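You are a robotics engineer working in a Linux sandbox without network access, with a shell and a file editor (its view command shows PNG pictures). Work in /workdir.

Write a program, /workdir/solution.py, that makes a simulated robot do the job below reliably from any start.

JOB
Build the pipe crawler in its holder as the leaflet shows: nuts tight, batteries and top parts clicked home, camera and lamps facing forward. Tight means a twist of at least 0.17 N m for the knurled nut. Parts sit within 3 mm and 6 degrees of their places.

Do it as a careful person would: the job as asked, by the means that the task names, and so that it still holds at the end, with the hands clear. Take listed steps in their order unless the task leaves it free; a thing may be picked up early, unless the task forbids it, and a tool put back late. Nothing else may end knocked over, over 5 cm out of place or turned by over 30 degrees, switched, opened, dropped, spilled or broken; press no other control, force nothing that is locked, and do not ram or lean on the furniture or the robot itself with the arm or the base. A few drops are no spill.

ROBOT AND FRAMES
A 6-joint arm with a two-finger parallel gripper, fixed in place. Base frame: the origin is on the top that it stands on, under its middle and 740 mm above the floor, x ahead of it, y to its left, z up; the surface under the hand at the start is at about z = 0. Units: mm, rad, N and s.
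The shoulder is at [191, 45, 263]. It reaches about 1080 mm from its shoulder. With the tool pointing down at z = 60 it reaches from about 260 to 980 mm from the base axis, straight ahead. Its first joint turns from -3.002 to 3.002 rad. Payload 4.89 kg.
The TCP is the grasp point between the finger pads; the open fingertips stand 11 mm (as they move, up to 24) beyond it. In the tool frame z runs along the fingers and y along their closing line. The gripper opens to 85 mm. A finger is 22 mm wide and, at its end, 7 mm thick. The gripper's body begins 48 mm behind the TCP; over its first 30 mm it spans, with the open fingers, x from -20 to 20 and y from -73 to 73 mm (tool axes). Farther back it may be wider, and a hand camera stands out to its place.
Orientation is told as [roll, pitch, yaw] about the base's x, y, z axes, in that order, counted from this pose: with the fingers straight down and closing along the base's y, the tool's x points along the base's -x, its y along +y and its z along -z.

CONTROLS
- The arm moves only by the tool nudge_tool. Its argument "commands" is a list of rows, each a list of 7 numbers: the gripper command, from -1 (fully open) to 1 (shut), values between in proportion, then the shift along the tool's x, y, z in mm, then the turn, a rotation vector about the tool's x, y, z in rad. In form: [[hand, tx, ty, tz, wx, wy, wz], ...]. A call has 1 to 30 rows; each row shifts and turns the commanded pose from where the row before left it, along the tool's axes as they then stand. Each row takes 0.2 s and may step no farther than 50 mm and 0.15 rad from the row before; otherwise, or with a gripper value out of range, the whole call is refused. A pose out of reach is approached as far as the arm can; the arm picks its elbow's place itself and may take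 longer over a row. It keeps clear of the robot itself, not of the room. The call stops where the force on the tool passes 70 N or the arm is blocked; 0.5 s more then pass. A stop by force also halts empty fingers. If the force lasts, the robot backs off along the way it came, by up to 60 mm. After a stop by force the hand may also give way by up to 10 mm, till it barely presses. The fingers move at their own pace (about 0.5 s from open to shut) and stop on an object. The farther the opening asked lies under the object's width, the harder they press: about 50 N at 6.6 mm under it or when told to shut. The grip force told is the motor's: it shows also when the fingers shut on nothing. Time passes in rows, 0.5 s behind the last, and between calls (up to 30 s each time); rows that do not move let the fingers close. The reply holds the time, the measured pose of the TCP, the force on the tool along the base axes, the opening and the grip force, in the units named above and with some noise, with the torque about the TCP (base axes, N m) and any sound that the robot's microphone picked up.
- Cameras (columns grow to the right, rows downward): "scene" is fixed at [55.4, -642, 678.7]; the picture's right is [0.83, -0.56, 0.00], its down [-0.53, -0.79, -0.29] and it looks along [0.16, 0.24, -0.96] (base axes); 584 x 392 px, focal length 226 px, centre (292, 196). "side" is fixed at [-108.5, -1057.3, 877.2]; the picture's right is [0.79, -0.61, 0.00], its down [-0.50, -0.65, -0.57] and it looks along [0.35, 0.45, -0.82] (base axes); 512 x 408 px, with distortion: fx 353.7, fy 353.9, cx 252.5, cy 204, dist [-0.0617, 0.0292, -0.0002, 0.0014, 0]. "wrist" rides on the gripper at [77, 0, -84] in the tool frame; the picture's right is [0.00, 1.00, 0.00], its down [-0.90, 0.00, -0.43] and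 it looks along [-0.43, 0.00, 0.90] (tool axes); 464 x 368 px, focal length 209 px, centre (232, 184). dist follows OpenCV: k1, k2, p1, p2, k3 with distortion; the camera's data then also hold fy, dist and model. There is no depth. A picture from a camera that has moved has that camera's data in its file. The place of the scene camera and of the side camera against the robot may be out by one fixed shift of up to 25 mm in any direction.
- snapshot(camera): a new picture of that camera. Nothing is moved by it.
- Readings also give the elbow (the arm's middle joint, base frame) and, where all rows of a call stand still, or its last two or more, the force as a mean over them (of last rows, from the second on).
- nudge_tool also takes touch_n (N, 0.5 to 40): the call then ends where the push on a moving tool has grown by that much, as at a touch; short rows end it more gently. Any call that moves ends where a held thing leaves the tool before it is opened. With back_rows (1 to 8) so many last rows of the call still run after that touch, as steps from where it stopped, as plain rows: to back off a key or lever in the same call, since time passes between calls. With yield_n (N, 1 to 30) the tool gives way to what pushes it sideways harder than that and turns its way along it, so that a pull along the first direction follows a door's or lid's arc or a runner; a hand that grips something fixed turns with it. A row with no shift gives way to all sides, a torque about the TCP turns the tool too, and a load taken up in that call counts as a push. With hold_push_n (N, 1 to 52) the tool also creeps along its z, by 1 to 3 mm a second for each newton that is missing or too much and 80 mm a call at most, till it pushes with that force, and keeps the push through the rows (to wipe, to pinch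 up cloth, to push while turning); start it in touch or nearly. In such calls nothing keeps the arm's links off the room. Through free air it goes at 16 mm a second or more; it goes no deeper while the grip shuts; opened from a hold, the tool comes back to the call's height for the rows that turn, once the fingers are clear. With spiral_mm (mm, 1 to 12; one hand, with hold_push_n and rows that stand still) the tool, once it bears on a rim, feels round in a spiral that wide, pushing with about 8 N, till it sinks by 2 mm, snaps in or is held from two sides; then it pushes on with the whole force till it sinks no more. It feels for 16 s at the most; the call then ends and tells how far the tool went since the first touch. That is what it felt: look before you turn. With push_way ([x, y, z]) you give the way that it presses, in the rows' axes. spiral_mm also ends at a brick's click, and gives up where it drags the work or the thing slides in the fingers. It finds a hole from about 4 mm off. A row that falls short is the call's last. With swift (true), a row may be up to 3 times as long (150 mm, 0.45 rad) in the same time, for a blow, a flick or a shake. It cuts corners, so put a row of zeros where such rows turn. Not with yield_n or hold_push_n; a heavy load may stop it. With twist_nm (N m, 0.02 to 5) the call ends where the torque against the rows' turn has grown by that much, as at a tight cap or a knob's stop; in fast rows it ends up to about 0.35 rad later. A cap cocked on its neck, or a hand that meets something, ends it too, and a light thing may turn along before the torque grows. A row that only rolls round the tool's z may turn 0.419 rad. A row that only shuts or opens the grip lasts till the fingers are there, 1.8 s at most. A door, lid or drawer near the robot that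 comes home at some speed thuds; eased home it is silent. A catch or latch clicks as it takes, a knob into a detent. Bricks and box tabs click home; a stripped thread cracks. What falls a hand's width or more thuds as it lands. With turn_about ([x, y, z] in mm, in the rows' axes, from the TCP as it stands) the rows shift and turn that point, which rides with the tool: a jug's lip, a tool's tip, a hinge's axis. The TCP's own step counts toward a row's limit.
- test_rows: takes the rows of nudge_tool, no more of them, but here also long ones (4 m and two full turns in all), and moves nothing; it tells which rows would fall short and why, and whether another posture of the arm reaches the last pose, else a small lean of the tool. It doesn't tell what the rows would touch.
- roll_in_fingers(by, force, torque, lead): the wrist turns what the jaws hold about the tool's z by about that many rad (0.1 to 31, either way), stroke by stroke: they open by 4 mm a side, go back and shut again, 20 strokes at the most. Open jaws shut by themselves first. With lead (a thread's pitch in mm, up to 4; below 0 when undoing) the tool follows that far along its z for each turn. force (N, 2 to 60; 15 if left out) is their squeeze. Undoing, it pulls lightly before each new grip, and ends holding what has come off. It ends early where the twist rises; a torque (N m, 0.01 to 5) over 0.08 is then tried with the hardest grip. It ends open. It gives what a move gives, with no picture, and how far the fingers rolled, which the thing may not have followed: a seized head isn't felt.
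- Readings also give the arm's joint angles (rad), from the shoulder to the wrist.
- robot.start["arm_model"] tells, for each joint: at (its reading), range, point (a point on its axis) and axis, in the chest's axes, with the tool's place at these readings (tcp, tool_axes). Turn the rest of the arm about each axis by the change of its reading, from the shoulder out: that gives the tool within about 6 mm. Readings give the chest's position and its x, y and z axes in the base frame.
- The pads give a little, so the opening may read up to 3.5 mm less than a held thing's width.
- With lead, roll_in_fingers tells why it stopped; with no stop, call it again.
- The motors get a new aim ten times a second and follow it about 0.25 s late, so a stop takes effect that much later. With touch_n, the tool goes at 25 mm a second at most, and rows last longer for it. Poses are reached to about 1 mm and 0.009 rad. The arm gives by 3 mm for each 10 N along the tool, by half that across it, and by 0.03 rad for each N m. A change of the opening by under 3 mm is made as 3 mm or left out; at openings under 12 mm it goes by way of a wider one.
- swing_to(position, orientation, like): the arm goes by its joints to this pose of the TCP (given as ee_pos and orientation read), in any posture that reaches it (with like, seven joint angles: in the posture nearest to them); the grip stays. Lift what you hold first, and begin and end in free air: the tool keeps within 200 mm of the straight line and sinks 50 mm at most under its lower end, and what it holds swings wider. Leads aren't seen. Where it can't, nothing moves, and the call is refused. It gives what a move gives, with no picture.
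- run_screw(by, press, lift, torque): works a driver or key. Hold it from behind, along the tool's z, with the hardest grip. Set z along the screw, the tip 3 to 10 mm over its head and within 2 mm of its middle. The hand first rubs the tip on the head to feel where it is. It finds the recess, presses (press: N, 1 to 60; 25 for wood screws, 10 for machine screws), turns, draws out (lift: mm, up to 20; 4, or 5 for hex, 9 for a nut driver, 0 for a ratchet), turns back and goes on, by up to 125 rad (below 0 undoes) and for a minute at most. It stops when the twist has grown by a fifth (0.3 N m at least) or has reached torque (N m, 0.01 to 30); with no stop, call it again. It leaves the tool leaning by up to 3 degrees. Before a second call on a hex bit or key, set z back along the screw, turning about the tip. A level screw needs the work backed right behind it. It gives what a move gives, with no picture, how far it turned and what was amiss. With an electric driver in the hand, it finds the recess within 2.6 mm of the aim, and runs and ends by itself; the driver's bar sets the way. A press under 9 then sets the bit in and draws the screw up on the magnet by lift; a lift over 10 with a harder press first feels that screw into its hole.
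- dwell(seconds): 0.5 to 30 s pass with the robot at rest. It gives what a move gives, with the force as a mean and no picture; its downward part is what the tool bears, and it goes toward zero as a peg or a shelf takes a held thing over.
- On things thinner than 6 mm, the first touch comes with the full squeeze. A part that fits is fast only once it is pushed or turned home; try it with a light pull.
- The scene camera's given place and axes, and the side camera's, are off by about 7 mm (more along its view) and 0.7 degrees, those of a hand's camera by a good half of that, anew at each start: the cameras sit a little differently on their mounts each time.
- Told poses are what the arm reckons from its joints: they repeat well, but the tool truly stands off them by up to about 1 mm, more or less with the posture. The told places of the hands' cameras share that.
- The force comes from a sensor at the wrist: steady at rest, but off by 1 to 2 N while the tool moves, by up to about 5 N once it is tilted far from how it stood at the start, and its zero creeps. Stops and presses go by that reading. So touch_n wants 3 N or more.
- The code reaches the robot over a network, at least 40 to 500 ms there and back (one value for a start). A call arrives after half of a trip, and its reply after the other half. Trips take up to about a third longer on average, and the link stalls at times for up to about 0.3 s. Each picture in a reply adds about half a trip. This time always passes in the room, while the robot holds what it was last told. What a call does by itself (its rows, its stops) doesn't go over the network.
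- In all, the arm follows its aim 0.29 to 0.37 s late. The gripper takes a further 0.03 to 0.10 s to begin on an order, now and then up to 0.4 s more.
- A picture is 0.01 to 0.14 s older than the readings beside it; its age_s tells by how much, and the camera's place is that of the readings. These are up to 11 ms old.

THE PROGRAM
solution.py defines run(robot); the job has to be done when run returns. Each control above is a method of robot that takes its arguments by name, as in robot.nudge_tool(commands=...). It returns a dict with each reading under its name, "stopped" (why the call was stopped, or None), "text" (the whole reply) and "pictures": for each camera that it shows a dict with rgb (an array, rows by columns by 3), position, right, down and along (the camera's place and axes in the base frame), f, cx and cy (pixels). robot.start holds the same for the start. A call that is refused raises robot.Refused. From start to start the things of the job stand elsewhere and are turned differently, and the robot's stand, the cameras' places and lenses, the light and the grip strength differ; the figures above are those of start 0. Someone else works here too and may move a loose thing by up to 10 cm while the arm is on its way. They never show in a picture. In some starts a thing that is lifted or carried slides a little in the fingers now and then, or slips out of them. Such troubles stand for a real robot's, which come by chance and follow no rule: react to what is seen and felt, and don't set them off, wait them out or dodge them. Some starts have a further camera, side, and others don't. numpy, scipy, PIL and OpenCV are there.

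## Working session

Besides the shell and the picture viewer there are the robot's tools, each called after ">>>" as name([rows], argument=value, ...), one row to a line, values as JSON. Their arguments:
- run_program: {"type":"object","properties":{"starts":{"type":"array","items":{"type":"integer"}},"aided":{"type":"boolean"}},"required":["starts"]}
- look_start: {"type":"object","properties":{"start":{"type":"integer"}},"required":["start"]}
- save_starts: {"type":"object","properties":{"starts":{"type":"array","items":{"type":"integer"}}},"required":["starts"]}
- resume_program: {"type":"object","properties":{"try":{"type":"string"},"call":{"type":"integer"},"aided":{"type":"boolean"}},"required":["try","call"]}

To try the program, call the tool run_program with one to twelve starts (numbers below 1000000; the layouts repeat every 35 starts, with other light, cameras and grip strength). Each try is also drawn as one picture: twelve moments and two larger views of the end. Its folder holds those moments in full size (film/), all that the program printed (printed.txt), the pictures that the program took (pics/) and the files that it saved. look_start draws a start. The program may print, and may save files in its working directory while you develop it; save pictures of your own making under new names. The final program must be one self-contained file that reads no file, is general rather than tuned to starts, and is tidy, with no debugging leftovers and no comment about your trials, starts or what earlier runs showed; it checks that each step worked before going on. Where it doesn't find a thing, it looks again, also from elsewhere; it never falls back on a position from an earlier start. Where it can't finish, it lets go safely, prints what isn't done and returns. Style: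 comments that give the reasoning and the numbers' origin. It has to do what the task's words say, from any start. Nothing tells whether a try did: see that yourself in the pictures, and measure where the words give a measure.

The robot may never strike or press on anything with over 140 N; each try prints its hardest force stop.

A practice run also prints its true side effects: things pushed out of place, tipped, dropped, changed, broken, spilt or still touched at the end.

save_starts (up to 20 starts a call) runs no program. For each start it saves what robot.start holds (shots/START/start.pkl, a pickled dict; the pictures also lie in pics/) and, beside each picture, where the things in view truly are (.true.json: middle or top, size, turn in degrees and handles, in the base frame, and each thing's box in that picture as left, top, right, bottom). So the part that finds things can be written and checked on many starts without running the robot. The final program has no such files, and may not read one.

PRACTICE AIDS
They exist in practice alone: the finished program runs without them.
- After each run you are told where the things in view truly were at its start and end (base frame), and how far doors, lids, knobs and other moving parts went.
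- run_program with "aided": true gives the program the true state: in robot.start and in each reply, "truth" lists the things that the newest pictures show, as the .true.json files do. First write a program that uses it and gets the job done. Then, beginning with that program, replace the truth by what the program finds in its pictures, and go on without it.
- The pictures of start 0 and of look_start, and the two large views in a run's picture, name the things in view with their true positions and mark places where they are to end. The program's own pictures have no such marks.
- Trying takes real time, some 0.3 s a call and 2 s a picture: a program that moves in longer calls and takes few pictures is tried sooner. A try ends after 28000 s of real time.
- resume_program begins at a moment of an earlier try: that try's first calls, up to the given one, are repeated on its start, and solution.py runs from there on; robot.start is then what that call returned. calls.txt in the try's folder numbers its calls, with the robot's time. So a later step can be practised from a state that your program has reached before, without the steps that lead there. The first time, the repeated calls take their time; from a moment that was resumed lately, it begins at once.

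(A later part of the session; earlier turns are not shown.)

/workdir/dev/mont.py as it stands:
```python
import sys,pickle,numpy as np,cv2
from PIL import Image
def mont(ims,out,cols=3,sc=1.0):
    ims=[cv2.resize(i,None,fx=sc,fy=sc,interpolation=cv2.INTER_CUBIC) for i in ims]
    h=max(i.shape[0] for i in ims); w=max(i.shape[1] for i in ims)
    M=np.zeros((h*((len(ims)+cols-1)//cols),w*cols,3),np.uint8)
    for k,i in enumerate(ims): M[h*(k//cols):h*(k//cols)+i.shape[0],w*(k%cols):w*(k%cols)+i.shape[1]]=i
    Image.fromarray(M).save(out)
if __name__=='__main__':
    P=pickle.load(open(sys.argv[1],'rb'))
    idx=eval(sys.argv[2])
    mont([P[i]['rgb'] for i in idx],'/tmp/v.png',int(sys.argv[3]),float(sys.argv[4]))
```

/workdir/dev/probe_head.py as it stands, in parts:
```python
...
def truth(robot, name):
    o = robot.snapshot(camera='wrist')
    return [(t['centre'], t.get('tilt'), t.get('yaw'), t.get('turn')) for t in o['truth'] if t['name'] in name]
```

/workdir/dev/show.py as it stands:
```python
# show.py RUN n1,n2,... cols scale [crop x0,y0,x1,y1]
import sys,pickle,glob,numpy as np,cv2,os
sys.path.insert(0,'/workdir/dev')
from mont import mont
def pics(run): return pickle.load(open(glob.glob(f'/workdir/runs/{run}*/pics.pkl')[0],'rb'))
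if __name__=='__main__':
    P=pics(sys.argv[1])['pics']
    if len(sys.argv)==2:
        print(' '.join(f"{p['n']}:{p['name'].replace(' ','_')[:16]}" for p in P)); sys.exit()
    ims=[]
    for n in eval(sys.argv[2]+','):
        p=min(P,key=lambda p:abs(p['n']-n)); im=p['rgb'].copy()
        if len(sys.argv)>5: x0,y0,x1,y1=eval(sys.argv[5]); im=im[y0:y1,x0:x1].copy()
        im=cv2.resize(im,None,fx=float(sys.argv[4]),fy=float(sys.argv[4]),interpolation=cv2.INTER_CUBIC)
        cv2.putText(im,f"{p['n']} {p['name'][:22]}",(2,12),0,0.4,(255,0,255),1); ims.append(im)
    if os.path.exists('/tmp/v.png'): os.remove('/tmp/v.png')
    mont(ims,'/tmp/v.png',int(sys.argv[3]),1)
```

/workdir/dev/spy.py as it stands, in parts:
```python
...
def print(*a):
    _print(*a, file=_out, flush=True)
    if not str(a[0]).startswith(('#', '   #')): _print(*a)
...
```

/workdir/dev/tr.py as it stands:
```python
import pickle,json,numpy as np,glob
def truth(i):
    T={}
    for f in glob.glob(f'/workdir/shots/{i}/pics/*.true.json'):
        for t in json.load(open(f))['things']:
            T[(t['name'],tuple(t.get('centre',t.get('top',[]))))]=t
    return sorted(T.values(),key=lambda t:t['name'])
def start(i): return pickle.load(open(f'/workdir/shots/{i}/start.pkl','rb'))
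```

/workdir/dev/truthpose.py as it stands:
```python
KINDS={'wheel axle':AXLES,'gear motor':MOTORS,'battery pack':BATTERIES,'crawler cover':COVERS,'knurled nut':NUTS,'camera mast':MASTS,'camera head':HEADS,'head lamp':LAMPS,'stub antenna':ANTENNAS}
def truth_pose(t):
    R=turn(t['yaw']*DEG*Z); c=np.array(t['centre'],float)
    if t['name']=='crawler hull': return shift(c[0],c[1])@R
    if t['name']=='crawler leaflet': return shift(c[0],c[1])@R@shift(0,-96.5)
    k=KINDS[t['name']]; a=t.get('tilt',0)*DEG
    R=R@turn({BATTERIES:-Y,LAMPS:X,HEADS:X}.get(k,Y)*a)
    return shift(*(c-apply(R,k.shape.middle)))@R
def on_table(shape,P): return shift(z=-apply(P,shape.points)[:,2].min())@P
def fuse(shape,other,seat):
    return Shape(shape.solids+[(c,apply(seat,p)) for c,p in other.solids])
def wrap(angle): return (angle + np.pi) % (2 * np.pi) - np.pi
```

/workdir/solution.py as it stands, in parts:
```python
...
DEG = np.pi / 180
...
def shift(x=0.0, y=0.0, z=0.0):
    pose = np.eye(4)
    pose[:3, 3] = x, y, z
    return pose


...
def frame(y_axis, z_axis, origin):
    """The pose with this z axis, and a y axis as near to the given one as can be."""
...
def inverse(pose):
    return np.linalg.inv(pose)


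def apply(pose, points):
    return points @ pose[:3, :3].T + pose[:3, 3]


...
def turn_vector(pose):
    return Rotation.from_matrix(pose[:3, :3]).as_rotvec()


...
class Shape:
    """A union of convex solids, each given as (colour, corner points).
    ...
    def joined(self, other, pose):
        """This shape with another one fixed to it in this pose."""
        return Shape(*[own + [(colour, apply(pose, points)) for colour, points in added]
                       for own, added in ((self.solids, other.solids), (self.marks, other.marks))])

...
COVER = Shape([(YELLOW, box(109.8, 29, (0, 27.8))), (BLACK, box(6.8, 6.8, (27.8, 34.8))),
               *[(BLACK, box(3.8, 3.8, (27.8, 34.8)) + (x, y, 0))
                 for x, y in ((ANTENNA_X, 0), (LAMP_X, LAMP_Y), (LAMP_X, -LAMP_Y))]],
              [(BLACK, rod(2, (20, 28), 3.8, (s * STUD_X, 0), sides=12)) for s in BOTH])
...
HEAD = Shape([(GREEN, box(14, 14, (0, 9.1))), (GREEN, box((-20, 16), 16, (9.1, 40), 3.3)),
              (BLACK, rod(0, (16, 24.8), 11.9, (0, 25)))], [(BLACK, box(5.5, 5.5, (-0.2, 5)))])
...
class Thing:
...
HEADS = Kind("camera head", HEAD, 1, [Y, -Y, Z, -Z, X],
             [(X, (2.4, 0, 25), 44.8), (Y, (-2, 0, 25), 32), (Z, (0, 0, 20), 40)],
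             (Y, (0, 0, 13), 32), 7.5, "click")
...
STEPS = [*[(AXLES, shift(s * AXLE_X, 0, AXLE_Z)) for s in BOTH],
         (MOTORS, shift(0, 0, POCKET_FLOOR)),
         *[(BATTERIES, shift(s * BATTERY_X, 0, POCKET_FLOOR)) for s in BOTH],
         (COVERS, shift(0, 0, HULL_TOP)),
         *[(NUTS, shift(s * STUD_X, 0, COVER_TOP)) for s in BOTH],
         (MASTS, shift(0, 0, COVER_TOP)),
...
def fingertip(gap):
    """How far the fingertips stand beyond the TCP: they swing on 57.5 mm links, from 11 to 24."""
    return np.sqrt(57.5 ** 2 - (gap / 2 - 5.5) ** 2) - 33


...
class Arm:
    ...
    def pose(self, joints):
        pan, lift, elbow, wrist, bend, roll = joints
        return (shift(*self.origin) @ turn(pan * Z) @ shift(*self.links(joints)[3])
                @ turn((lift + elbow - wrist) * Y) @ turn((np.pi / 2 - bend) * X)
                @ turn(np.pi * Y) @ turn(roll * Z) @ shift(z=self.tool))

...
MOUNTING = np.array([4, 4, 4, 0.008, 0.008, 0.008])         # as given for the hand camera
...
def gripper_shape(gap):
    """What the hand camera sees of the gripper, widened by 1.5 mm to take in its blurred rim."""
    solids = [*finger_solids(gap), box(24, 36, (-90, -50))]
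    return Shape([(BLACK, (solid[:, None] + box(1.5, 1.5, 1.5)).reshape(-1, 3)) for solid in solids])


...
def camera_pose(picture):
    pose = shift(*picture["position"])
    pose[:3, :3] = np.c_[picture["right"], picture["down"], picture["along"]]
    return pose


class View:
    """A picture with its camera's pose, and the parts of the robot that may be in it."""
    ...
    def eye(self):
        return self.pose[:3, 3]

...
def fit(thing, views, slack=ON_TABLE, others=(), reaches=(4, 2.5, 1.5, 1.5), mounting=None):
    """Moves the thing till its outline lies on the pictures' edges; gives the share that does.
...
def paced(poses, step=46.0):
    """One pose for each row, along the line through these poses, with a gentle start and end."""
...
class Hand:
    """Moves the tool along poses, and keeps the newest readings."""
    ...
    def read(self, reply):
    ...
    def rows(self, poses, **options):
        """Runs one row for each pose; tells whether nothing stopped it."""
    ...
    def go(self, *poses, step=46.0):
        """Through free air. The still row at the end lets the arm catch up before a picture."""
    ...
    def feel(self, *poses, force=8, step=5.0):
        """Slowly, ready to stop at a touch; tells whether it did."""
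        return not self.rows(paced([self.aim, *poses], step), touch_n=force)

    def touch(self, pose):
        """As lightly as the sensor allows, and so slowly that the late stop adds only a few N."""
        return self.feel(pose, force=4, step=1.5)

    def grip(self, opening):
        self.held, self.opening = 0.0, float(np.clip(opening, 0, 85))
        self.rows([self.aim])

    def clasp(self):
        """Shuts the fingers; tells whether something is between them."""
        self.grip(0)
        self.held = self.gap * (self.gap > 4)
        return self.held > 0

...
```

```bash
cd /workdir; ls dev dev/src; cat dev/py dev/load.py dev/build.sh
```

```text
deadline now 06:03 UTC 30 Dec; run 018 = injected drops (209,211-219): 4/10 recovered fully
dev/tumble.py = drop parts on the table & recover (run 019; t*_kind.pkl datasets)
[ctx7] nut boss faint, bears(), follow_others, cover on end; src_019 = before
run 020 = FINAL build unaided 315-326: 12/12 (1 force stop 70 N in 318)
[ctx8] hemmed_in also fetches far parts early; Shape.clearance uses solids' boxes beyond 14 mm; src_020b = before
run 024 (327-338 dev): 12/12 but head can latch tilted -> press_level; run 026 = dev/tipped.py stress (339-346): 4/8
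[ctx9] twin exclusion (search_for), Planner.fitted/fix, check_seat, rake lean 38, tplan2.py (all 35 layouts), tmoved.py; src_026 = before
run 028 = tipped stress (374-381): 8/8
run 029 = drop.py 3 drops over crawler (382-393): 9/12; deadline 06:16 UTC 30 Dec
dev:
build.sh
drop.py
ed.py
faronly.py
lib0.py
load.py
m2.py
m3.py
measure.py
mont.py
probe_head.py
py
retight.py
scenes.pkl
show.py
solution_020.py
spy.py
src
src_011
src_016
src_019
src_020b
src_026
src_ctx4_before
src_ctx5_before
stub.py
surveyonly.py
t1.py
t10.py
t2.py
t3.py
t4.py
t5.py
t6.py
t7.py
t8.py
t9.py
tcal.py
tcoverflip.py
tdbg.py
tdbg2.py
tfalse.py
tfar.py
tfit.py
tflip.py
tfollow.py
tfollow2.py
theld.py
theld2.py
thull.py
tipped.py
tlabel.py
tloc.py
tlow.py
tmast.py
tmast2.py
tmast3.py
tmast4.py
tmast5.py
tmoved.py
tnut2.py
tnutset.py
tparts.py
tplan.py
tplan2.py
tplot.py
tr.py
treach.py
truthpose.py
tseat.py
tslide.py
tstudy.py
tsurvey.py
tumble.py
view404.png

dev/src:
00_head.py
10_shapes.py
15_parts.py
30_arm.py
35_fit.py
40_find.py
50_plan.py
55_hand.py
58_look.py
60_job.py
#!/bin/bash
cd /workdir/dev; rm -f /tmp/v.png; OMP_NUM_THREADS=1 exec python3 - "$@"
import glob,sys,time,pickle
for f in sorted(glob.glob('/workdir/dev/src/*.py')): exec(compile(open(f).read(),f,'exec'))
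exec(open('/workdir/dev/truthpose.py').read())
from tr import *
np.set_printoptions(suppress=True,precision=2,linewidth=170)
from show import pics
from mont import mont
import os
def view_of(p,start):
    cit=inverse(Hand(type('R',(),{'start':start})).pose)@camera_pose(start['pictures']['wrist'])
    tool=camera_pose(p)@inverse(cit)
    v=View(p,p['err'],[Thing(gripper_shape(round(p['gap'])),tool),Thing(STAND,np.eye(4))]); v.tool=tool; v.p=p
    return v
def overlay(v,things,sc=3,crop=None,others=()):
    im=cv2.resize(v.rgb.astype(np.uint8),None,fx=sc,fy=sc,interpolation=cv2.INTER_CUBIC); allp=[]
    for k,t in enumerate(things):
        pts,_=t.shape.outline(apply(inverse(t.pose),v.eye),np.linalg.norm(t.middle-v.eye)/v.focal*1.5); pts=apply(t.pose,pts); pts=pts[v.sees(pts,others)]
        px=(v.project(pts)+.5)*sc-.5; allp.append(px)
        for x,y in px: im[min(int(round(y)),len(im)-1),int(round(x))]=[(255,0,255),(0,255,255),(0,255,0)][k%3]
    if crop:
        c=((v.project(things[0].middle)+.5)*sc).astype(int); w,h=crop; x0=int(np.clip(c[0]-w//2,0,im.shape[1]-w)); y0=int(np.clip(c[1]-h//2,0,im.shape[0]-h)); im=im[y0:y0+h,x0:x0+w]
    return im
def save(ims,cols,sc=1):
    if os.path.exists('/tmp/v.png'): os.remove('/tmp/v.png')
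    mont(ims,'/tmp/v.png',cols,sc)
def cview_of(p,start):
    v0=view_of(p,start); H=p['crawler']
    v=ColourView(p,H[:3,3] if H is not None else v0.tool[:3,3]*(1,1,0),p['err'],v0.robot); v.tool=v0.tool; v.p=p; return v
CC=np.array([(0,0,0),(150,150,255),(255,255,0),(255,140,0),(255,0,0),(0,200,0),(0,0,255),(0,255,255),(255,255,255),(150,130,90)],float)
def paint(v):
    c=v.colours.copy(); c[PAPER]*=1.01; k=c.argmax(0); m=c.max(0)[...,None].clip(0,1); return (CC[k]*m+(1-m)*np.array([255,0,255])*.6).astype(np.uint8)
def perr(kind,pose,T):
    """error to nearest truth of this kind: mm, degrees (modulo twins)"""
    ts=[t for t in T if KINDS.get(t['name']) is kind]; m=apply(pose,kind.shape.middle)
    if not ts: return 999,999,None
    t=min(ts,key=lambda t:np.linalg.norm(t['centre']-m)); P=truth_pose(t)
    a=min(angle_between(pose@w,P) for w in kind.twins)/DEG
    if kind is AXLES: a=np.arccos(abs(pose[:3,1]@P[:3,1]).clip(0,1))/DEG
    if kind is NUTS: a=np.arccos((pose[:3,2]@P[:3,2]).clip(-1,1))/DEG
    return np.linalg.norm(t['centre']-m),a,t
ALL=[COVERS,AXLES,BATTERIES,NUTS,ANTENNAS,HEADS,MOTORS,LAMPS,MASTS]
def planner_at(D,n):
    p=min(D['pics'],key=lambda p:abs(p['n']-n)); s=D['start']; P=Planner(Arm(s),shift(*s['ee_pos'])); H=P.crawler.pose=p['crawler']; P.clutter=55
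    P.fixed+=[Thing(sh,q) for sh,q in zip((LEAFLET,WALL,BIN),p['fixed'][1:])]
    K={k.name:k for k in ALL}; P.loose=[Part(K[a],b) for a,b in p['loose']]
    first=next(q for q in D['pics'] if q['loose'] and all(b is not None for a,b in q['loose']))
    P.on_table=list(apply(H,np.vstack([np.zeros(3),box(250,230,0)])))+[apply(b,K[a].shape.middle) for a,b in first['loose']]
    P.visited+=[apply(H,np.array([x,y,0])) for x,y in RING]
    for k,seat in STEPS[:p['seated']]: P.crawler.shape=P.crawler.shape.joined(k.shape,seat)
    return P,p
def tum(start,name): return pickle.load(open(glob.glob(f'/workdir/runs/019_start{start}/t*{name}.pkl')[0],'rb'))
def crop_at(p,point,half=45,sc=3,label=''):
    v=View(p,p['err']); x,y=v.project(np.array(point,float)).round().astype(int)
    im=cv2.copyMakeBorder(p['rgb'],half,half,half,half,0)[max(y,0):max(y,0)+2*half,max(x,0):max(x,0)+2*half]
    if im.shape[:2]!=(2*half,2*half): im=np.zeros((2*half,2*half,3),np.uint8)
    im=cv2.resize(im,None,fx=sc,fy=sc,interpolation=cv2.INTER_CUBIC); cv2.putText(im,f"{p['n']} {label}",(2,12),0,0.4,(255,0,255),1); return im
#!/bin/bash
# build.sh final | dev [extra files]
cd /workdir/dev
mode=$1; shift
case $mode in
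 final) cat src/*.py > ../solution.py;;
 dev) cat src/*.py truthpose.py spy.py "$@" > ../solution.py;;
esac
python3 -c "exec(open('/workdir/solution.py').read())" && wc -l ../solution.py
```

```bash
cd /workdir; sed -n 505,662p solution.py; sed -n 1355,1470p solution.py
```

```text
MOUNTING = np.array([4, 4, 4, 0.008, 0.008, 0.008])         # as given for the hand camera


@functools.lru_cache(maxsize=None)
def gripper_shape(gap):
    """What the hand camera sees of the gripper, widened by 1.5 mm to take in its blurred rim."""
    solids = [*finger_solids(gap), box(24, 36, (-90, -50))]
    return Shape([(BLACK, (solid[:, None] + box(1.5, 1.5, 1.5)).reshape(-1, 3)) for solid in solids])


def screw(pose, motion, axes):
    """The pose, shifted along and turned about the axes of a frame."""
    return axes @ shift(*motion[:3]) @ turn(motion[3:]) @ inverse(axes) @ pose


def camera_pose(picture):
    pose = shift(*picture["position"])
    pose[:3, :3] = np.c_[picture["right"], picture["down"], picture["along"]]
    return pose


class View:
    """A picture with its camera's pose, and the parts of the robot that may be in it."""

    def __init__(self, picture, error=np.eye(4), robot=()):
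        self.told = camera_pose(picture)
        self.pose = self.told @ error
        self.robot = list(robot)
        self.rgb = picture["rgb"].astype(np.float32)
        self.size = np.array(self.rgb.shape[1::-1])
        # The given centre counts from the first pixel's corner, not from its middle.
        self.focal, self.centre = picture["f"], np.array([picture["cx"], picture["cy"]]) - 0.5

    @property
    def eye(self):
        return self.pose[:3, 3]

    def project(self, points):
        local = (points - self.eye) @ self.pose[:3, :3]
        return local[..., :2] / np.maximum(local[..., 2:], 1) * self.focal + self.centre

    def rays(self, pixels):
        """Through each pixel, one step of depth long."""
        return np.c_[(pixels - self.centre) / self.focal, np.ones(len(pixels))] @ self.pose[:3, :3].T

    def depth(self, points):
        return (points - self.eye) @ self.pose[:3, 2]

    def frames(self, pixels):
        return np.all((pixels > 2) & (pixels < self.size - 3), axis=-1)

    def passes(self, rays, thing):
        """Which rays go through the ball round the thing."""
        ahead = thing.middle - self.eye
        return ahead @ ahead - np.maximum(unit(rays) @ ahead, 0) ** 2 < thing.shape.radius ** 2

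    def nearest(self, pixels, things):
        """The depth at which each pixel meets the robot or one of the things."""
        rays, depth = self.rays(pixels), np.full(len(pixels), np.inf)
        for thing in [*self.robot, *things]:
            near = self.passes(rays, thing)
            if near.any():
                depth[near] = np.minimum(depth[near], thing.hit(self.eye, rays[near])[0])
        return depth

    def sees(self, points, things=()):
        pixels = self.project(points)
        return self.frames(pixels) & (self.depth(points) > 20) & (self.depth(points) < self.nearest(pixels, things))

    @staticmethod
    def sample(image, pixels):
        """The image's values at an array of (column, row) pairs, with two leading axes."""
        return cv2.remap(image, pixels.astype(np.float32), None, cv2.INTER_LINEAR, borderMode=cv2.BORDER_REPLICATE)

    def edges(self, thing, reach, others):
        """Pairs points of the thing's outline with the picture's edges up to reach pixels away.

        Gives the points, the change of their pixel across the edge for each mm that they move,
        how many pixels they miss the edge by, and how sure that edge is (0 to 1).
        """
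        mm_per_pixel = np.linalg.norm(thing.middle - self.eye) / self.focal
        points, ways = thing.shape.outline(apply(inverse(thing.pose), self.eye),
                                           max(2 * mm_per_pixel, thing.shape.radius / 30))
        points, ways = apply(thing.pose, points), ways @ thing.pose[:3, :3].T
        seen = self.sees(points, others)
        if not seen.any():
            return np.zeros((0, 3)), np.zeros((0, 3)), np.zeros(0), np.zeros(0)
        points, pixels = points[seen], self.project(points[seen])
        along = unit(self.project(points + 0.1 * ways[seen]) - pixels)
        across = along[:, ::-1] * (1, -1)
        steps = np.arange(-reach - 1, reach + 1.01, 0.25)
        line = pixels[:, None] + steps[:, None] * across[:, None]
        profile = sum(self.sample(self.rgb, line + k * along[:, None]) for k in (-1, 0, 1)) / 3
        contrast = np.linalg.norm(profile[:, 6:] - profile[:, :-6], axis=2)
        before, here, after = contrast[:, :-2], contrast[:, 1:-1], contrast[:, 2:]
        # A strong edge wins, but only up to a point: a nearer one of fair contrast goes first.
        merit = np.sqrt(here) * (here >= after) * (here > before) * np.exp(-(steps[4:-4] / reach) ** 2)
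        best = np.arange(len(points)), merit.argmax(1)
        misses = steps[4:-4][best[1]] + (before - after)[best] / 8 / np.minimum(
            (before - 2 * here + after)[best], -1e-3)
        slopes = np.c_[across * self.focal, -(across * (pixels - self.centre)).sum(1)] @ self.pose[:3, :3].T
        sureness = ramp(here[best], 6, 20) * (merit[best] > 0)
        return points, slopes / self.depth(points)[:, None], np.clip(misses, -reach, reach), sureness


def fit(thing, views, slack=ON_TABLE, others=(), reaches=(4, 2.5, 1.5, 1.5), mounting=None):
    """Moves the thing till its outline lies on the pictures' edges; gives the share that does.

    With a mounting slack, the camera's place on the hand is corrected along with it.
    """
    axes = shift(*thing.middle)
    prior = np.r_[slack, np.full(6, 1e-6) if mounting is None else mounting] ** -2.0
    moved, share = np.zeros(12), 0.0
    for reach in reaches:
        rows = [np.zeros((0, 15))]
        for view in views:
            points, slopes, misses, sureness = view.edges(thing, reach, others)
            rates = [np.c_[slopes @ at[:3, :3], np.cross(points - at[:3, 3], slopes) @ at[:3, :3]]
                     for at in (axes, view.pose)]
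            # Neighbouring points err alike, by about half a pixel: a view counts as 40 points at most.
            rows.append(np.c_[rates[0], -rates[1], misses, sureness, 4 * sureness * 40 / max(len(points), 40)])
        rows = np.vstack(rows)
        if len(rows) < 8:
            return 0.0
        rates, (misses, sureness, weights), step = rows[:, :12], rows[:, 12:].T, np.zeros(12)
        for width in (reach, reach / 2, reach / 3):
            weighted = rates.T * weights / (1 + ((misses - rates @ step) / width) ** 2) ** 2
            step = np.linalg.solve(weighted @ rates + np.diag(prior), weighted @ misses - prior * moved)
        moved += step
        thing.pose, axes = screw(thing.pose, step[:6], axes), shift(*axes[:3, :3] @ step[:3]) @ axes
        if mounting is not None:
            for view in views:
                view.pose = screw(view.pose, step[6:], view.pose)
        share = np.mean(sureness * np.exp(-(misses - rates @ step) ** 2))
    return share


# ------------------------------------------------------------------------------- finding things

# A pixel's tone is the logarithm of its brightness, of red over green and of green over blue, each
# taken against the bench in the same picture: that cancels the light and the camera's colour cast.
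# The ranges hold some 95 % of each material's pixels in sample pictures of the kit.
TONES = np.array([[1 / 3, 1, 0], [1 / 3, -1, 1], [1 / 3, 0, -1]], np.float32)
PALETTE = {BLACK: ((-9, -0.9), (-0.12, 0.16), (-0.32, 0.4)),
           METAL: ((-0.9, 9), (-0.1, 0.06), (-0.22, -0.02)),
           YELLOW: ((-0.95, 9), (0.05, 0.3), (0.33, 9)),
           ORANGE: ((-9, 9), (0.4, 0.72), (0.22, 0.9)),
           RED: ((-9, 9), (0.62, 9), (-0.25, 0.12)),
           GREEN: ((-1.5, 0), (-0.5, -0.2), (-0.14, 0.12)),
           BLUE: ((-9, -0.25), (-0.7, -0.12), (-9, -0.42)),
           PRINT: ((0, 9), (-0.35, -0.08), (-0.48, -0.22)),
           PAPER: ((-0.3, 9), (-0.09, 0.02), (-0.16, -0.06)),
           BENCH: ((-0.65, 0.35), (-0.035, 0.045), (-0.03, 0.04))}
BEIGE = np.array([0.075, 0.15])     # the bench's own two ratios; a colour cast shifts them by up to 0.07


class ColourView(View):
    """A view that knows how well each pixel agrees with each colour, from 0 to 1."""
# Places in the hull's frame, in a ring: from 230 mm above them the camera covers the work area twice.
RING = [(-135, 130), (-380, 130), (-380, -160), (-135, -160), (135, -160), (380, -160), (380, 130), (135, 130)]
PART_HEIGHT = 55    # of the antenna when it stands; only the wheels are a little higher


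def calibrated(guess, views):
    """The share of the hull's outline that fits, its pose, and the camera's error on the hand.

    Each view shows the hull shifted by that error, which turns with the hand; so views from
    several sides tell the two apart. That gets the fit near enough to settle on the right edges.
    """
    guesses = [guess @ turn(yaw * DEG * Z) for yaw in range(-3, 4)]
    matches = [Search([view], []).best(HULL_IN_HOLDER, guesses, 21, 3, UPRIGHT) for view in views]
    seen = [(view, match.pose[:3, 3]) for view, match in zip(views, matches) if match.score > LIKELY]
    if len(seen) < 3:
        return 0.0, guess, np.eye(4)
    rates = np.vstack([np.c_[X, Y, -view.pose[:3, :3]] for view, _ in seen])
    x, y, *error = np.linalg.lstsq(rates, np.concatenate([place for _, place in seen]), rcond=None)[0]
    for view in views:
        view.pose = view.pose @ shift(*error)
    hull = Thing(HULL, frame(best_of(matches).pose[:3, 1], Z, (x, y, 0)))
    share = fit(hull, views, reaches=(4, 3, 2, 1.5, 1.5), mounting=MOUNTING)
    return share, hull.pose, inverse(views[0].told) @ views[0].pose


class Lookout:
    """Takes the hand camera about, and keeps the planner's idea of the table up to date."""

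    def __init__(self, robot):
        self.robot, self.hand, self.arm = robot, Hand(robot), Arm(robot.start)
        self.plan = Planner(self.arm, self.hand.pose)
        self.crawler = self.plan.crawler
        self.work = self.hand.pose[:3, 3] * (1, 1, 0)       # the middle of the work, as far as known
        self.camera_error = np.eye(4)

    def travel(self, pose, part=None, grasp=None):
        """Through free air, with the part in the fingers or else with them wide open."""
        goal = self.arm.solve(pose)
        if goal is None:
            raise Setback("out of reach")
        if part is None:
            self.hand.opening = 85
        load = NO_LOAD if part is None else load_balls(part.shape, grasp)
        self.hand.go(*self.plan.route(self.hand.joints, goal, max(self.hand.gap, self.hand.opening), load, part), pose)

    def view(self, picture, error=np.eye(4)):
        robot = [Thing(gripper_shape(round(self.hand.gap)), self.hand.pose), Thing(STAND, np.eye(4))]
        return ColourView(picture, self.work, error, robot, self.plan.things())

    def look(self):
        return self.view(self.robot.snapshot(camera="wrist")["pictures"]["wrist"], self.camera_error)

    def look_from(self, poses):
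        """The views from those of the tool poses that the hand can get to."""
        views = []
        for pose in poses:
            if pose is not None:
                with contextlib.suppress(Setback):
                    self.travel(pose)
                    views.append(self.look())
        return views

    def look_round(self, point, away, sides):
        """Views of a point from several sides, beginning with the one that the camera is on."""
        facings = [apply(turn(2 * np.pi * k / sides * Z), self.hand.pose[:3, 0]) for k in range(sides)]
        return self.look_from([self.plan.viewpoint(point, away, facing) for facing in facings])

    def sweep(self, facing=None):
        """Views of the whole work area."""
        return self.look_from(self.plan.viewpoint(apply(self.crawler.pose, np.array([x, y, 0])), 230, facing)
                              for x, y in RING)

    # ------------------------------------------------------------------------ the first survey

    def survey(self):
        self.find_hull()
        self.find_surroundings()
        self.calibrate()
        self.plan.visited += [apply(self.crawler.pose, np.array([x, y, 0])) for x, y in RING]
        self.plan.loose = [Part(kind) for kind, _ in STEPS]
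        for facing in (None, unit(self.work)):
            if any(part.pose is None for part in self.plan.loose):
                self.name_parts(self.sweep(facing), self.plan.loose)
        self.plan.on_table += [part.middle for part in self.plan.loose if part.pose is not None]

    def find_hull(self):
        """The fixed camera suggests where the hull is, else the hand's; a look from above decides."""
        def overviews():
            yield self.view(self.robot.start["pictures"]["scene"])
            for way in (X, Y, -X, -Y):
                yield from self.look_from([self.plan.viewpoint(self.work + 80 * way, 400, -way)])

        for overview in overviews():
            guesses = ranked(Search([overview], []).upright(HULL_IN_HOLDER, self.work, 550, 6), FAINT)
            self.hand.go(shift(z=max(0, self.plan.clutter + 75 - self.hand.pose[2, 3])) @ self.hand.pose)
            for guess in guesses[:2]:
                place = guess.pose[:3, 3]
                self.plan.visited.append(place)
                for view in self.look_from([self.plan.viewpoint(place, 340)]):
                    match = best_of(Search([view], []).upright(HULL_IN_HOLDER, place, 120, 2))
                    if match.score > LIKELY:
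                        self.crawler.pose, self.work = match.pose, match.pose[:3, 3]
                        self.plan.on_table = list(apply(match.pose, np.vstack([np.zeros(3), box(250, 230, 0)])))
                        return
                self.plan.visited.pop()
        raise Impasse("the hull is nowhere to be seen")

    def find_surroundings(self):
        """The leaflet stands behind the work, and the crawler faces to its right as it does on the leaflet."""
        hull, views = self.crawler.pose, []
        places = [hull @ turn(half * np.pi * Z) @ shift(y=200) @ turn(yaw * DEG * Z)
                  for half in (0, 1) for yaw in range(-12, 13, 6)]
        for height in (self.plan.clutter + 70, self.plan.clutter + 150):
            # The camera sees 48 degrees to each side; leaning by 20 more takes in the leaflet's top.
            above = hull @ shift(z=height)
            views += self.look_from(above @ turn(side * lean * DEG * X) @ frame(side * Y, -Z, np.zeros(3))
```

```bash
cd /workdir/dev; cat tr.py; sed -n 498,505p ../solution.py; ls ../shots | head -50 | tr '\n' ' '; cat ../runs/031_start417/pics/$(ls ../runs/031_start417/pics | tail -2 | head -1); cat probe_head.py; grep -n "LEVEL_FORCE =\|CLICK_FORCE =" -B3 -A2 ../solution.py
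```

```text
import pickle,json,numpy as np,glob
def truth(i):
    T={}
    for f in glob.glob(f'/workdir/shots/{i}/pics/*.true.json'):
        for t in json.load(open(f))['things']:
            T[(t['name'],tuple(t.get('centre',t.get('top',[]))))]=t
    return sorted(T.values(),key=lambda t:t['name'])
def start(i): return pickle.load(open(f'/workdir/shots/{i}/start.pkl','rb'))

# ------------------------------------------------------------------- fitting shapes to pictures

# How far a pose may be out before a fit: shifts along and turns about x, y and z.
ON_TABLE = np.array([30, 30, 0.3, 0.01, 0.01, 0.5])
UPRIGHT = np.array([30, 30, 8, 0.01, 0.01, 0.5])
ANYHOW = np.array([30, 30, 30, 0.5, 0.5, 0.5])
MOUNTING = np.array([4, 4, 4, 0.008, 0.008, 0.008])         # as given for the hand camera
0 1 10 11 12 13 14 15 16 17 18 19 2 20 21 22 23 24 25 26 27 28 29 3 30 31 32 33 34 35 36 37 38 39 4 40 41 42 43 44 45 46 47 48 49 5 50 51 52 53 {"position": [592.6, -208.9, 307.4], "right": [0.9995, 0.0345, 0.0021], "down": [0.0303, -0.903, 0.4287], "along": [0.0167, -0.4283, -0.9034], "f": 209.4, "cx": 232.0, "cy": 184.0, "age_s": 0.035}
def brief(o):
    keep = [l for l in o['text'].split('\n') if l.split(':')[0] not in ('joint angles', 'elbow', 'chest position', 'chest axes', 'truth') and not l.startswith('joints allow')]
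    return ' | '.join(keep)[:520]
def truth(robot, name):
    o = robot.snapshot(camera='wrist')
    return [(t['centre'], t.get('tilt'), t.get('yaw'), t.get('turn')) for t in o['truth'] if t['name'] in name]
1591-
1592-NUT_TORQUE = 0.25       # N m: half as much again as the 0.17 asked for, against the sensor's error
1593-NUT_LEAD = 1.0          # mm a turn, as on an M6 stud
1594:CLICK_FORCE = 50        # the stiffest push fit takes 45 N
1595:LEVEL_FORCE = 35        # at the fingertips' edge that is 0.4 N m against a catch's friction
1596-SLIDE = 8               # mm that a part may slide down in the fingers before a look is sure to show it
1597-SPIRALS = (3, 6)        # mm: the first covers the errors of sight and arm, the second a shifted grip
```

```bash
cd /workdir/dev; grep -n "^IN_SEAT\|^IN_HOLDER" ../solution.py; cat > ttilt.py <<'EOF'
exec(open('/workdir/dev/load.py').read())
import json
from PIL import Image
def last_views(folder,n=3):
    out=[]
    for f in sorted(glob.glob(folder+'/pics/*_wrist.json'))[-n:]:
        p=json.load(open(f)); p['rgb']=np.array(Image.open(f[:-5]+'.png').convert('RGB'))
        for k in ('position','right','down','along'): p[k]=np.array(p[k])
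        out.append(p)
    return out
def measure(folder,s):
    st=start(s%35); cit=inverse(Hand(type('R',(),{'start':st})).pose)@camera_pose(st['pictures']['wrist'])
    views=[]
    for p in last_views(folder):
        tool=camera_pose(p)@inverse(cit)
        views.append(View(p,np.eye(4),[Thing(gripper_shape(85),tool)]))
    T=[t for t in truth(s%35) if t['name']=='crawler hull']
    if not T: return None
    H=truth_pose(T[0]); H[2,3]=0
    top=functools.reduce(lambda sh,st_: sh.joined(st_[0].shape,st_[1]),[x for x in STEPS[5:] if x[0] is not HEADS][1:],Shape([(c,apply(STEPS[5][1],p)) for c,p in COVER.solids],[(c,apply(STEPS[5][1],p)) for c,p in COVER.marks]))
    head=Thing(HEAD,H@STEPS[9][1]); base=Thing(top,H)
    for _ in range(2): sh=fit(base,views,np.array([3,3,0.3,0.005,0.005,0.03]),[head],reaches=(6,4,3,2,1.5,1.5),mounting=MOUNTING)
    head.pose=base.pose@STEPS[9][1]; nominal=head.pose
    sh2=fit(head,views,np.array([3,3,3,0.15,0.15,0.15]),[],reaches=(4,3,2,1.5,1.5,1.5))
    d=inverse(nominal)@head.pose
    return sh,sh2,d[:3,3],turn_vector(d)/DEG,views,head,base
if __name__=='__main__' and len(sys.argv)>1:
    for folder in sorted(glob.glob('/workdir/runs/'+sys.argv[1]+'_start*')):
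        s=int(folder.split('start')[-1]); r=measure(folder,s)
        if r is None: print(s,'no hull truth'); continue
        print(s,'%.2f %.2f'%r[:2],r[2],r[3],'total %.1f'%np.linalg.norm(r[3]))
EOF
OMP_NUM_THREADS=1 python3 ttilt.py '03[01]'
```

```text
1598:IN_HOLDER = np.array([1, 1, 0.3, 0.002, 0.002, 0.01])       # the play of hull and cover
1599:IN_SEAT = np.array([2, 2, 3, 0.05, 0.05, 0.1])
400 0.69 0.70 [-0.29  0.21 -0.01] [ 0.1   0.17 -0.03] total 0.2
401 no hull truth
402 no hull truth
403 0.64 0.64 [ 0.06 -0.08  0.48] [0.09 0.5  0.44] total 0.7
404 no hull truth
405 0.65 0.68 [ 0.4  -0.44  0.05] [-0.27  0.06 -0.73] total 0.8
406 0.72 0.72 [ 0.14 -0.29 -0.29] [-0.71 -0.25 -0.67] total 1.0
407 0.67 0.68 [ 0.22  0.31 -0.25] [ 0.62 -0.86  0.04] total 1.1
408 0.73 0.72 [ 0.22 -0.08 -0.05] [ 0.13  0.26 -0.6 ] total 0.7
409 no hull truth
410 0.62 0.59 [-0.18 -0.49  0.32] [-0.91  0.88  0.02] total 1.3
411 0.78 0.76 [-0.25  0.16 -0.11] [ 0.38  0.08 -0.21] total 0.4
412 0.66 0.68 [-0.22 -0.19  0.25] [ 0.08  1.44 -0.35] total 1.5
413 0.72 0.76 [-0.27 -0.07 -0.2 ] [-0.3   0.68 -0.03] total 0.7
414 no hull truth
415 no hull truth
416 no hull truth
417 0.73 0.75 [ 0.45 -0.08  0.94] [-1.03 -0.63  2.49] total 2.8
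418 0.66 0.61 [-0.56 -0.71  0.52] [-0.71  1.07 -0.16] total 1.3
419 0.67 0.65 [-0.16 -0.3   0.05] [-0.56  0.61 -0.85] total 1.2
420 0.68 0.69 [-0.31 -0.17 -0.3 ] [-0.13  1.01  0.48] total 1.1
421 0.62 0.62 [-0.76 -0.28 -0.15] [-0.59  1.15 -0.37] total 1.3
422 no hull truth
423 0.57 0.60 [-0.9  -0.68  0.33] [-1.36  1.54 -0.62] total 2.1
```

```bash
cd /workdir/dev; cp ../solution.py final_030.py; tail -150 ../runs/031_start417/calls.txt | awk '{printf "%s:%s:%s ", $1,$2,substr($4,1,2)} END{print ""}'; cat spy.py | head -60; cat truthpose.py; sed -n '/^def corridor/,/^def load_balls/p' ../solution.py
```

```text
340:1177.3:nu 341:1177.3:sn 342:1183.6:nu 343:1185.4:nu 344:1187.3:nu 345:1190.6:nu 346:1190.7:sn 347:1194.4:nu 348:1196.8:nu 349:1214.3:nu 350:1215.2:nu 351:1232.1:nu 352:1233.0:nu 353:1235.2:nu 354:1236.6:nu 355:1237.5:nu 356:1239.6:nu 357:1243.0:nu 358:1243.1:sn 359:1247.6:nu 360:1250.0:nu 361:1251.1:nu 362:1253.2:nu 363:1255.0:nu 364:1255.0:sn 365:1260.3:nu 366:1260.4:sn 367:1266.8:nu 368:1266.9:sn 369:1271.5:nu 370:1271.5:sn 371:1276.0:nu 372:1276.1:sn 373:1282.5:nu 374:1282.6:sn 375:1288.7:nu 376:1289.7:nu 377:1291.6:nu 378:1295.0:nu 379:1295.1:sn 380:1299.3:nu 381:1302.1:nu 382:1306.3:nu 383:1307.4:nu 384:1309.3:nu 385:1310.4:nu 386:1311.9:nu 387:1315.6:nu 388:1318.2:nu 389:1319.5:nu 390:1320.4:nu 391:1322.5:nu 392:1324.0:nu 393:1329.1:nu 394:1329.2:sn 395:1334.2:nu 396:1336.0:nu 397:1338.1:nu 398:1340.6:nu 399:1340.7:sn 400:1345.3:nu 401:1347.7:nu 402:1348.8:nu 403:1350.9:nu 404:1355.3:nu 405:1355.4:sn 406:1360.8:nu 407:1361.9:nu 408:1364.0:nu 409:1368.2:nu 410:1368.2:sn 411:1373.1:nu 412:1375.8:nu 413:1376.8:nu 414:1379.0:nu 415:1381.8:nu 416:1381.9:sn 417:1387.4:nu 418:1389.1:nu 419:1391.2:nu 420:1394.2:nu 421:1394.2:sn 422:1398.7:nu 423:1401.6:nu 424:1411.9:nu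 425:1413.1:nu 426:1415.2:nu 427:1419.7:nu 428:1419.7:sn 429:1425.5:nu 430:1426.8:nu 431:1428.8:nu 432:1432.9:nu 433:1433.0:sn 434:1437.7:nu 435:1440.4:nu 436:1441.9:nu 437:1444.0:nu 438:1447.1:nu 439:1447.1:sn 440:1453.3:nu 441:1455.0:nu 442:1457.1:nu 443:1462.8:nu 444:1462.9:sn 445:1467.8:nu 446:1470.5:nu 447:1476.3:nu 448:1477.4:nu 449:1479.3:nu 450:1491.8:nu 451:1491.8:sn 452:1498.1:nu 453:1499.2:nu 454:1501.3:nu 455:1505.2:nu 456:1505.3:sn 457:1509.8:nu 458:1512.3:nu 459:1513.4:nu 460:1515.5:nu 461:1517.8:nu 462:1517.9:sn 463:1523.9:nu 464:1525.6:nu 465:1527.7:nu 466:1533.1:nu 467:1533.2:sn 468:1537.8:nu 469:1540.6:nu 470:1541.7:nu 471:1543.8:nu 472:1547.2:nu 473:1547.3:sn 474:1553.2:nu 475:1554.9:nu 476:1557.0:nu 477:1560.4:nu 478:1560.5:sn 479:1564.8:nu 480:1567.8:nu 481:1573.5:nu 482:1574.7:nu 483:1576.6:nu 484:1578.4:nu 485:1578.4:sn 486:1585.1:nu 487:1585.2:sn 488:1589.0:nu 489:1589.0:sn 


# ======================= dev only
import pickle, time, traceback
np.set_printoptions(suppress=True, precision=2, linewidth=200)
_out = open('log.txt', 'w'); _print = print
def print(*a):
    _print(*a, file=_out, flush=True)
    if not str(a[0]).startswith(('#', '   #')): _print(*a)
LOG = []; CTX = {'b': None, 'tag': [], 'last': None, 'seen': []}
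TXT = 300
def terr(kind, pose, T=None):
    T = T or CTX['last']
    if pose is None: return 'None'
    m = apply(pose, kind.shape.middle)
    ts = [t for t in T or [] if KINDS.get(t['name']) is kind]
    if not ts: return f'at {m.round()} up {pose[2, :3].round(2)}'
    t = min(ts, key=lambda t: np.linalg.norm(t['centre'] - m)); d = m - t['centre']; tilt = np.arccos(pose[2, 2].clip(-1, 1)) / DEG
    a = kind.askew(pose, truth_pose(t)) / DEG if kind is not NUTS else tilt - t['tilt']
    return f"err {d.round(1)} {a:.0f}deg tilt {tilt:.0f}/{t['tilt']} z {t['centre'][2]:.0f}" + ' !!' * bool(np.linalg.norm(d) > 3.5)
class Spy:
    def __init__(s, r): s.r = r; s.start = r.start; s.Refused = r.Refused; s.n = 0
    def __getattr__(s, name):
        def call(**k):
            o = getattr(s.r, name)(**k); s.n += 1; b = CTX['b']; tag = '/'.join(CTX['tag'])
            if name == 'snapshot':
                CTX['last'] = o.get('truth'); CTX['seen'] += o.get('truth') or []
                p = dict(o['pictures'][k['camera']]); p.update(name=tag, n=s.n, gap=b.hand.gap, ee=b.hand.pose, truth=o.get('truth'), err=b.camera_error, crawler=b.crawler.pose,
                    seated=len(b.plan.fitted), loose=[(x.kind.name, x.pose) for x in b.plan.loose], fixed=[x.pose for x in b.plan.fixed], cam=k['camera']); LOG.append(p)
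            elif name != 'test_rows':
                opts = {a[:6]: v for a, v in k.items() if a != 'commands'}
                lines = [l for l in o['text'].split('\n') if not l.startswith('joints allow') and l.split(':')[0] not in ('t', 'ee_pos', 'orientation', 'contact_force', 'moment', 'finger_gap', 'finger_force', 'joint angles', 'elbow', 'chest position', 'chest axes', 'mean force', 'truth')]
                txt = ' | '.join(lines).replace('the force on the tool changed by as much as was asked', 'TOUCH').replace("; the commanded pose now lies on the row's line, as far along as the tool got", '').replace('; the commanded pose is now the measured one', '').replace('it sank and bears again, or is held from two sides', 'SANK').replace('the tool went since the first touch', 'went')
                quiet = 'set_down' in tag and 'TOUCH' in txt and k.get('touch_n') == 4 and 'heard' not in txt
                if not quiet and ((opts and 'touch_n' not in k) or o['stopped'] or 'heard' in txt):
                    e = CTX.get('end'); d = (np.array(o['ee_pos']) - e[:3, 3]) if e is not None else np.full(3, 99)
                    print(f"   #{s.n} {name[:4]} {opts} d={(d if abs(d).max() < 60 else np.array(o['ee_pos'])).round(1)} F={o['contact_force']} gap={o['finger_gap']} {txt[:TXT]}".replace("'", ''))
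            return o
        return call
def say(*a): b = CTX['b']; print(f"#{b.robot.n} t={b.hand.reply['t']:.0f}", *a)
def traced(name, show=None, cls=None):
    cls = cls or Builder; old = getattr(cls, name)
    def new(self, *a, **k):
        CTX['tag'].append(name + ''.join(' ' + x.kind.name for x in a if isinstance(x, Part))); before = CTX['b'].crawler.pose; t0 = time.process_time()
        try: out = old(self, *a, **k)
        finally: CTX['tag'].pop()
        if show: say(name, *show(self, out, before, *a), f'cpu {time.process_time() - t0:.0f}' * (time.process_time() - t0 > 3))
        return out
    setattr(cls, name, new)
def dpose(a, b):
    E = inverse(a) @ b; return f"{E[:3, 3].round(1)} {(turn_vector(E) / DEG).round(1)}"
def run(robot, inner=run):
    t0 = time.process_time(); init = Builder.__init__
    def hooked(self, r): CTX['b'] = self; init(self, r)
    Builder.__init__ = hooked
    try: inner(Spy(robot))
    except Exception: print(traceback.format_exc()[-1500:])
    verdict()
    print('cpu', round(time.process_time() - t0), 'pics', len(LOG))
    pickle.dump(dict(start=robot.start, pics=LOG), open('pics.pkl', 'wb'))
KINDS={'wheel axle':AXLES,'gear motor':MOTORS,'battery pack':BATTERIES,'crawler cover':COVERS,'knurled nut':NUTS,'camera mast':MASTS,'camera head':HEADS,'head lamp':LAMPS,'stub antenna':ANTENNAS}
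def truth_pose(t):
    R=turn(t['yaw']*DEG*Z); c=np.array(t['centre'],float)
    if t['name']=='crawler hull': return shift(c[0],c[1])@R
    if t['name']=='crawler leaflet': return shift(c[0],c[1])@R@shift(0,-96.5)
    k=KINDS[t['name']]; a=t.get('tilt',0)*DEG
    R=R@turn({BATTERIES:-Y,LAMPS:X,HEADS:X}.get(k,Y)*a)
    return shift(*(c-apply(R,k.shape.middle)))@R
def on_table(shape,P): return shift(z=-apply(P,shape.points)[:,2].min())@P
def fuse(shape,other,seat):
    return Shape(shape.solids+[(c,apply(seat,p)) for c,p in other.solids])
def wrap(angle): return (angle + np.pi) % (2 * np.pi) - np.pi
def corridor(pose):
    """The way in to a tool pose, from the stand-off; the last 15 mm go straight down."""
    return [shift(*STAND_OFF * unit(Z - pose[:3, 2])) @ pose, shift(z=15) @ pose, pose]


def load_balls(shape, grasp):
```

```bash
cd /workdir/dev; cat > pull.py <<'EOF'


# ======================= probe: is each top part fast at the end?
np.set_printoptions(suppress=True, precision=2, linewidth=200)
def run(robot):
    print([l for l in robot.start['text'].split('\n') if l.startswith(('heard', 't:'))])
    s = dict(robot.start)
    if 'finger_gap' not in s:
        s = robot.dwell(seconds=0.5)
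    class R:
        start = s; Refused = robot.Refused; nudge_tool = robot.nudge_tool
    hand = Hand(R)
    def heads():
        T = robot.snapshot(camera='wrist')['truth']
        return [t for t in T if t['name'] == 'camera head'][0], [(t['name'], t['centre'], t.get('tilt'), t['yaw']) for t in T if t['name'] in ('camera head', 'camera mast', 'crawler hull', 'crawler cover')]
    t, rest = heads(); print(rest)
    if hand.gap < 80: return
    P = truth_pose(t); top = P[:3, 3] + (13 + fingertip(32)) * Z
    y = P[:3, 1] * np.sign(P[:3, 1] @ hand.pose[:3, 1])
    end = frame(y, -Z, top)
    hand.go(shift(z=70) @ end, step=25); hand.opening = 50
    print('touched', hand.feel(end))
    hand.rows([end] * 4); print('free', hand.reply['contact_force'])
    hand.clasp(); hand.rows([hand.aim] * 4); print('gap', hand.gap, hand.reply['contact_force'], heads()[1])
    start = hand.aim
    for up in (2, 4, 7, 12):
        hand.rows(paced([hand.aim, shift(z=up) @ start], 2) + [shift(z=up) @ start] * 4)
        print(up, hand.reply['contact_force'], heads()[1])
    hand.touch(start); hand.grip(50); hand.go(shift(z=70) @ end, step=25); print(heads()[1])
EOF
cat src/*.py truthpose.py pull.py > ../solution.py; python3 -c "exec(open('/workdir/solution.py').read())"
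```

```text
(no output)
```

>>> resume_program(try="031_start417", call=488, aided=true)

```text
start 417: the program ran to its end; ended at 1614 s after 19 calls; force stops 0; side effects: none; picture: runs/032_start417/film.png
truly, at the start (base frame, mm): wheel axle middle [368.0, -219.0, 33.0], turned 159.0 degrees; wheel axle middle [363.0, -9.0, 33.0], turned -30.0 degrees; gear motor middle [523.0, -30.0, 19.0], turned -60.0 degrees; crawler cover middle [904.0, -312.0, 18.0], turned -40.0 degrees; battery pack middle [479.0, -342.0, 12.0], turned -171.0 degrees; knurled nut middle [495.0, -461.0, 8.0], turned 63.0 degrees; battery pack middle [600.0, -403.0, 12.0], turned 44.0 degrees; knurled nut middle [762.0, -428.0, 8.0], turned -149.0 degrees; camera mast middle [744.0, -297.0, 12.0], turned 126.0 degrees; camera head middle [837.0, -615.0, 16.0], turned -21.0 degrees; head lamp middle [580.0, -556.0, 10.0], turned 138.0 degrees; head lamp middle [756.0, -162.0, 10.0], turned -111.0 degrees; stub antenna middle [738.0, -583.0, 8.0], turned -53.0 degrees
truly, at the end (base frame, mm): wheel axle middle [539.0, -227.0, 38.0], turned 135.0 degrees; wheel axle middle [649.0, -339.0, 38.0], turned -45.0 degrees; gear motor middle [594.0, -283.0, 46.0], turned -45.0 degrees; crawler cover middle [595.0, -283.0, 61.0], turned -45.0 degrees; battery pack middle [568.0, -256.0, 46.0], turned -45.0 degrees; knurled nut middle [552.0, -240.0, 78.0], turned 103.0 degrees; battery pack middle [621.0, -308.0, 46.0], turned 135.0 degrees; knurled nut middle [637.0, -325.0, 78.0], turned -175.0 degrees; camera mast middle [595.0, -283.0, 95.0], turned -45.0 degrees; camera head middle [597.0, -285.0, 139.0], turned -42.0 degrees; head lamp middle [651.0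, -362.0, 85.0], turned -45.0 degrees; head lamp middle [674.0, -340.0, 85.0], turned -45.0 degrees; stub antenna middle [528.0, -217.0, 99.0], turned 136.0 degrees; crawler hull middle [595.0, -282.0, 52.0], turned -45.0 degrees; crawler leaflet middle [662.0, 94.0, 133.0], turned -43.0 degrees
['t: 1589.0']
[('crawler cover', [595.0, -284.0, 61.0], 0, -45.0), ('camera mast', [595.0, -284.0, 95.0], 0, -45.0), ('camera head', [597.0, -285.0, 132.0], 1, -42.0), ('crawler hull', [595.0, -283.0, 52.0], 0, -45.0)]
touched False
free [-0.2, 0.0, 0.4]
gap 31.9 [-1.6, -1.5, 0.7] [('crawler cover', [595.0, -284.0, 61.0], 0, -45.0), ('camera mast', [595.0, -284.0, 95.0], 0, -45.0), ('camera head', [597.0, -285.0, 132.0], 1, -42.0), ('crawler hull', [595.0, -283.0, 52.0], 0, -45.0)]
2 [0.6, -1.0, -5.8] [('crawler cover', [595.0, -284.0, 61.0], 0, -45.0), ('camera mast', [595.0, -284.0, 95.0], 0, -45.0), ('camera head', [597.0, -285.0, 132.0], 1, -42.0), ('crawler hull', [595.0, -283.0, 52.0], 0, -45.0)]
4 [-2.1, 0.9, 2.4] [('crawler cover', [595.0, -283.0, 61.0], 0, -45.0), ('camera mast', [595.0, -283.0, 95.0], 0, -45.0), ('camera head', [597.0, -285.0, 139.0], 1, -42.0), ('crawler hull', [594.0, -282.0, 52.0], 0, -45.0)]
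7 [-1.8, 0.8, 2.6] [('crawler cover', [595.0, -283.0, 61.0], 0, -45.0), ('camera mast', [595.0, -283.0, 95.0], 0, -45.0), ('camera head', [597.0, -285.0, 139.0], 1, -42.0), ('crawler hull', [594.0, -282.0, 52.0], 0, -45.0)]
12 [0.4, 0.0, -1.0] [('crawler cover', [595.0, -283.0, 61.0], 0, -45.0), ('camera mast', [595.0, -283.0, 95.0], 0, -45.0), ('camera head', [598.0, -285.0, 143.0], 1, -42.0), ('crawler hull', [594.0, -282.0, 52.0], 0, -45.0)]
[('crawler cover', [595.0, -283.0, 61.0], 0, -45.0), ('camera mast', [595.0, -283.0, 95.0], 0, -45.0), ('camera head', [597.0, -285.0, 139.0], 2, -42.0), ('crawler hull', [595.0, -282.0, 52.0], 0, -45.0)]
```

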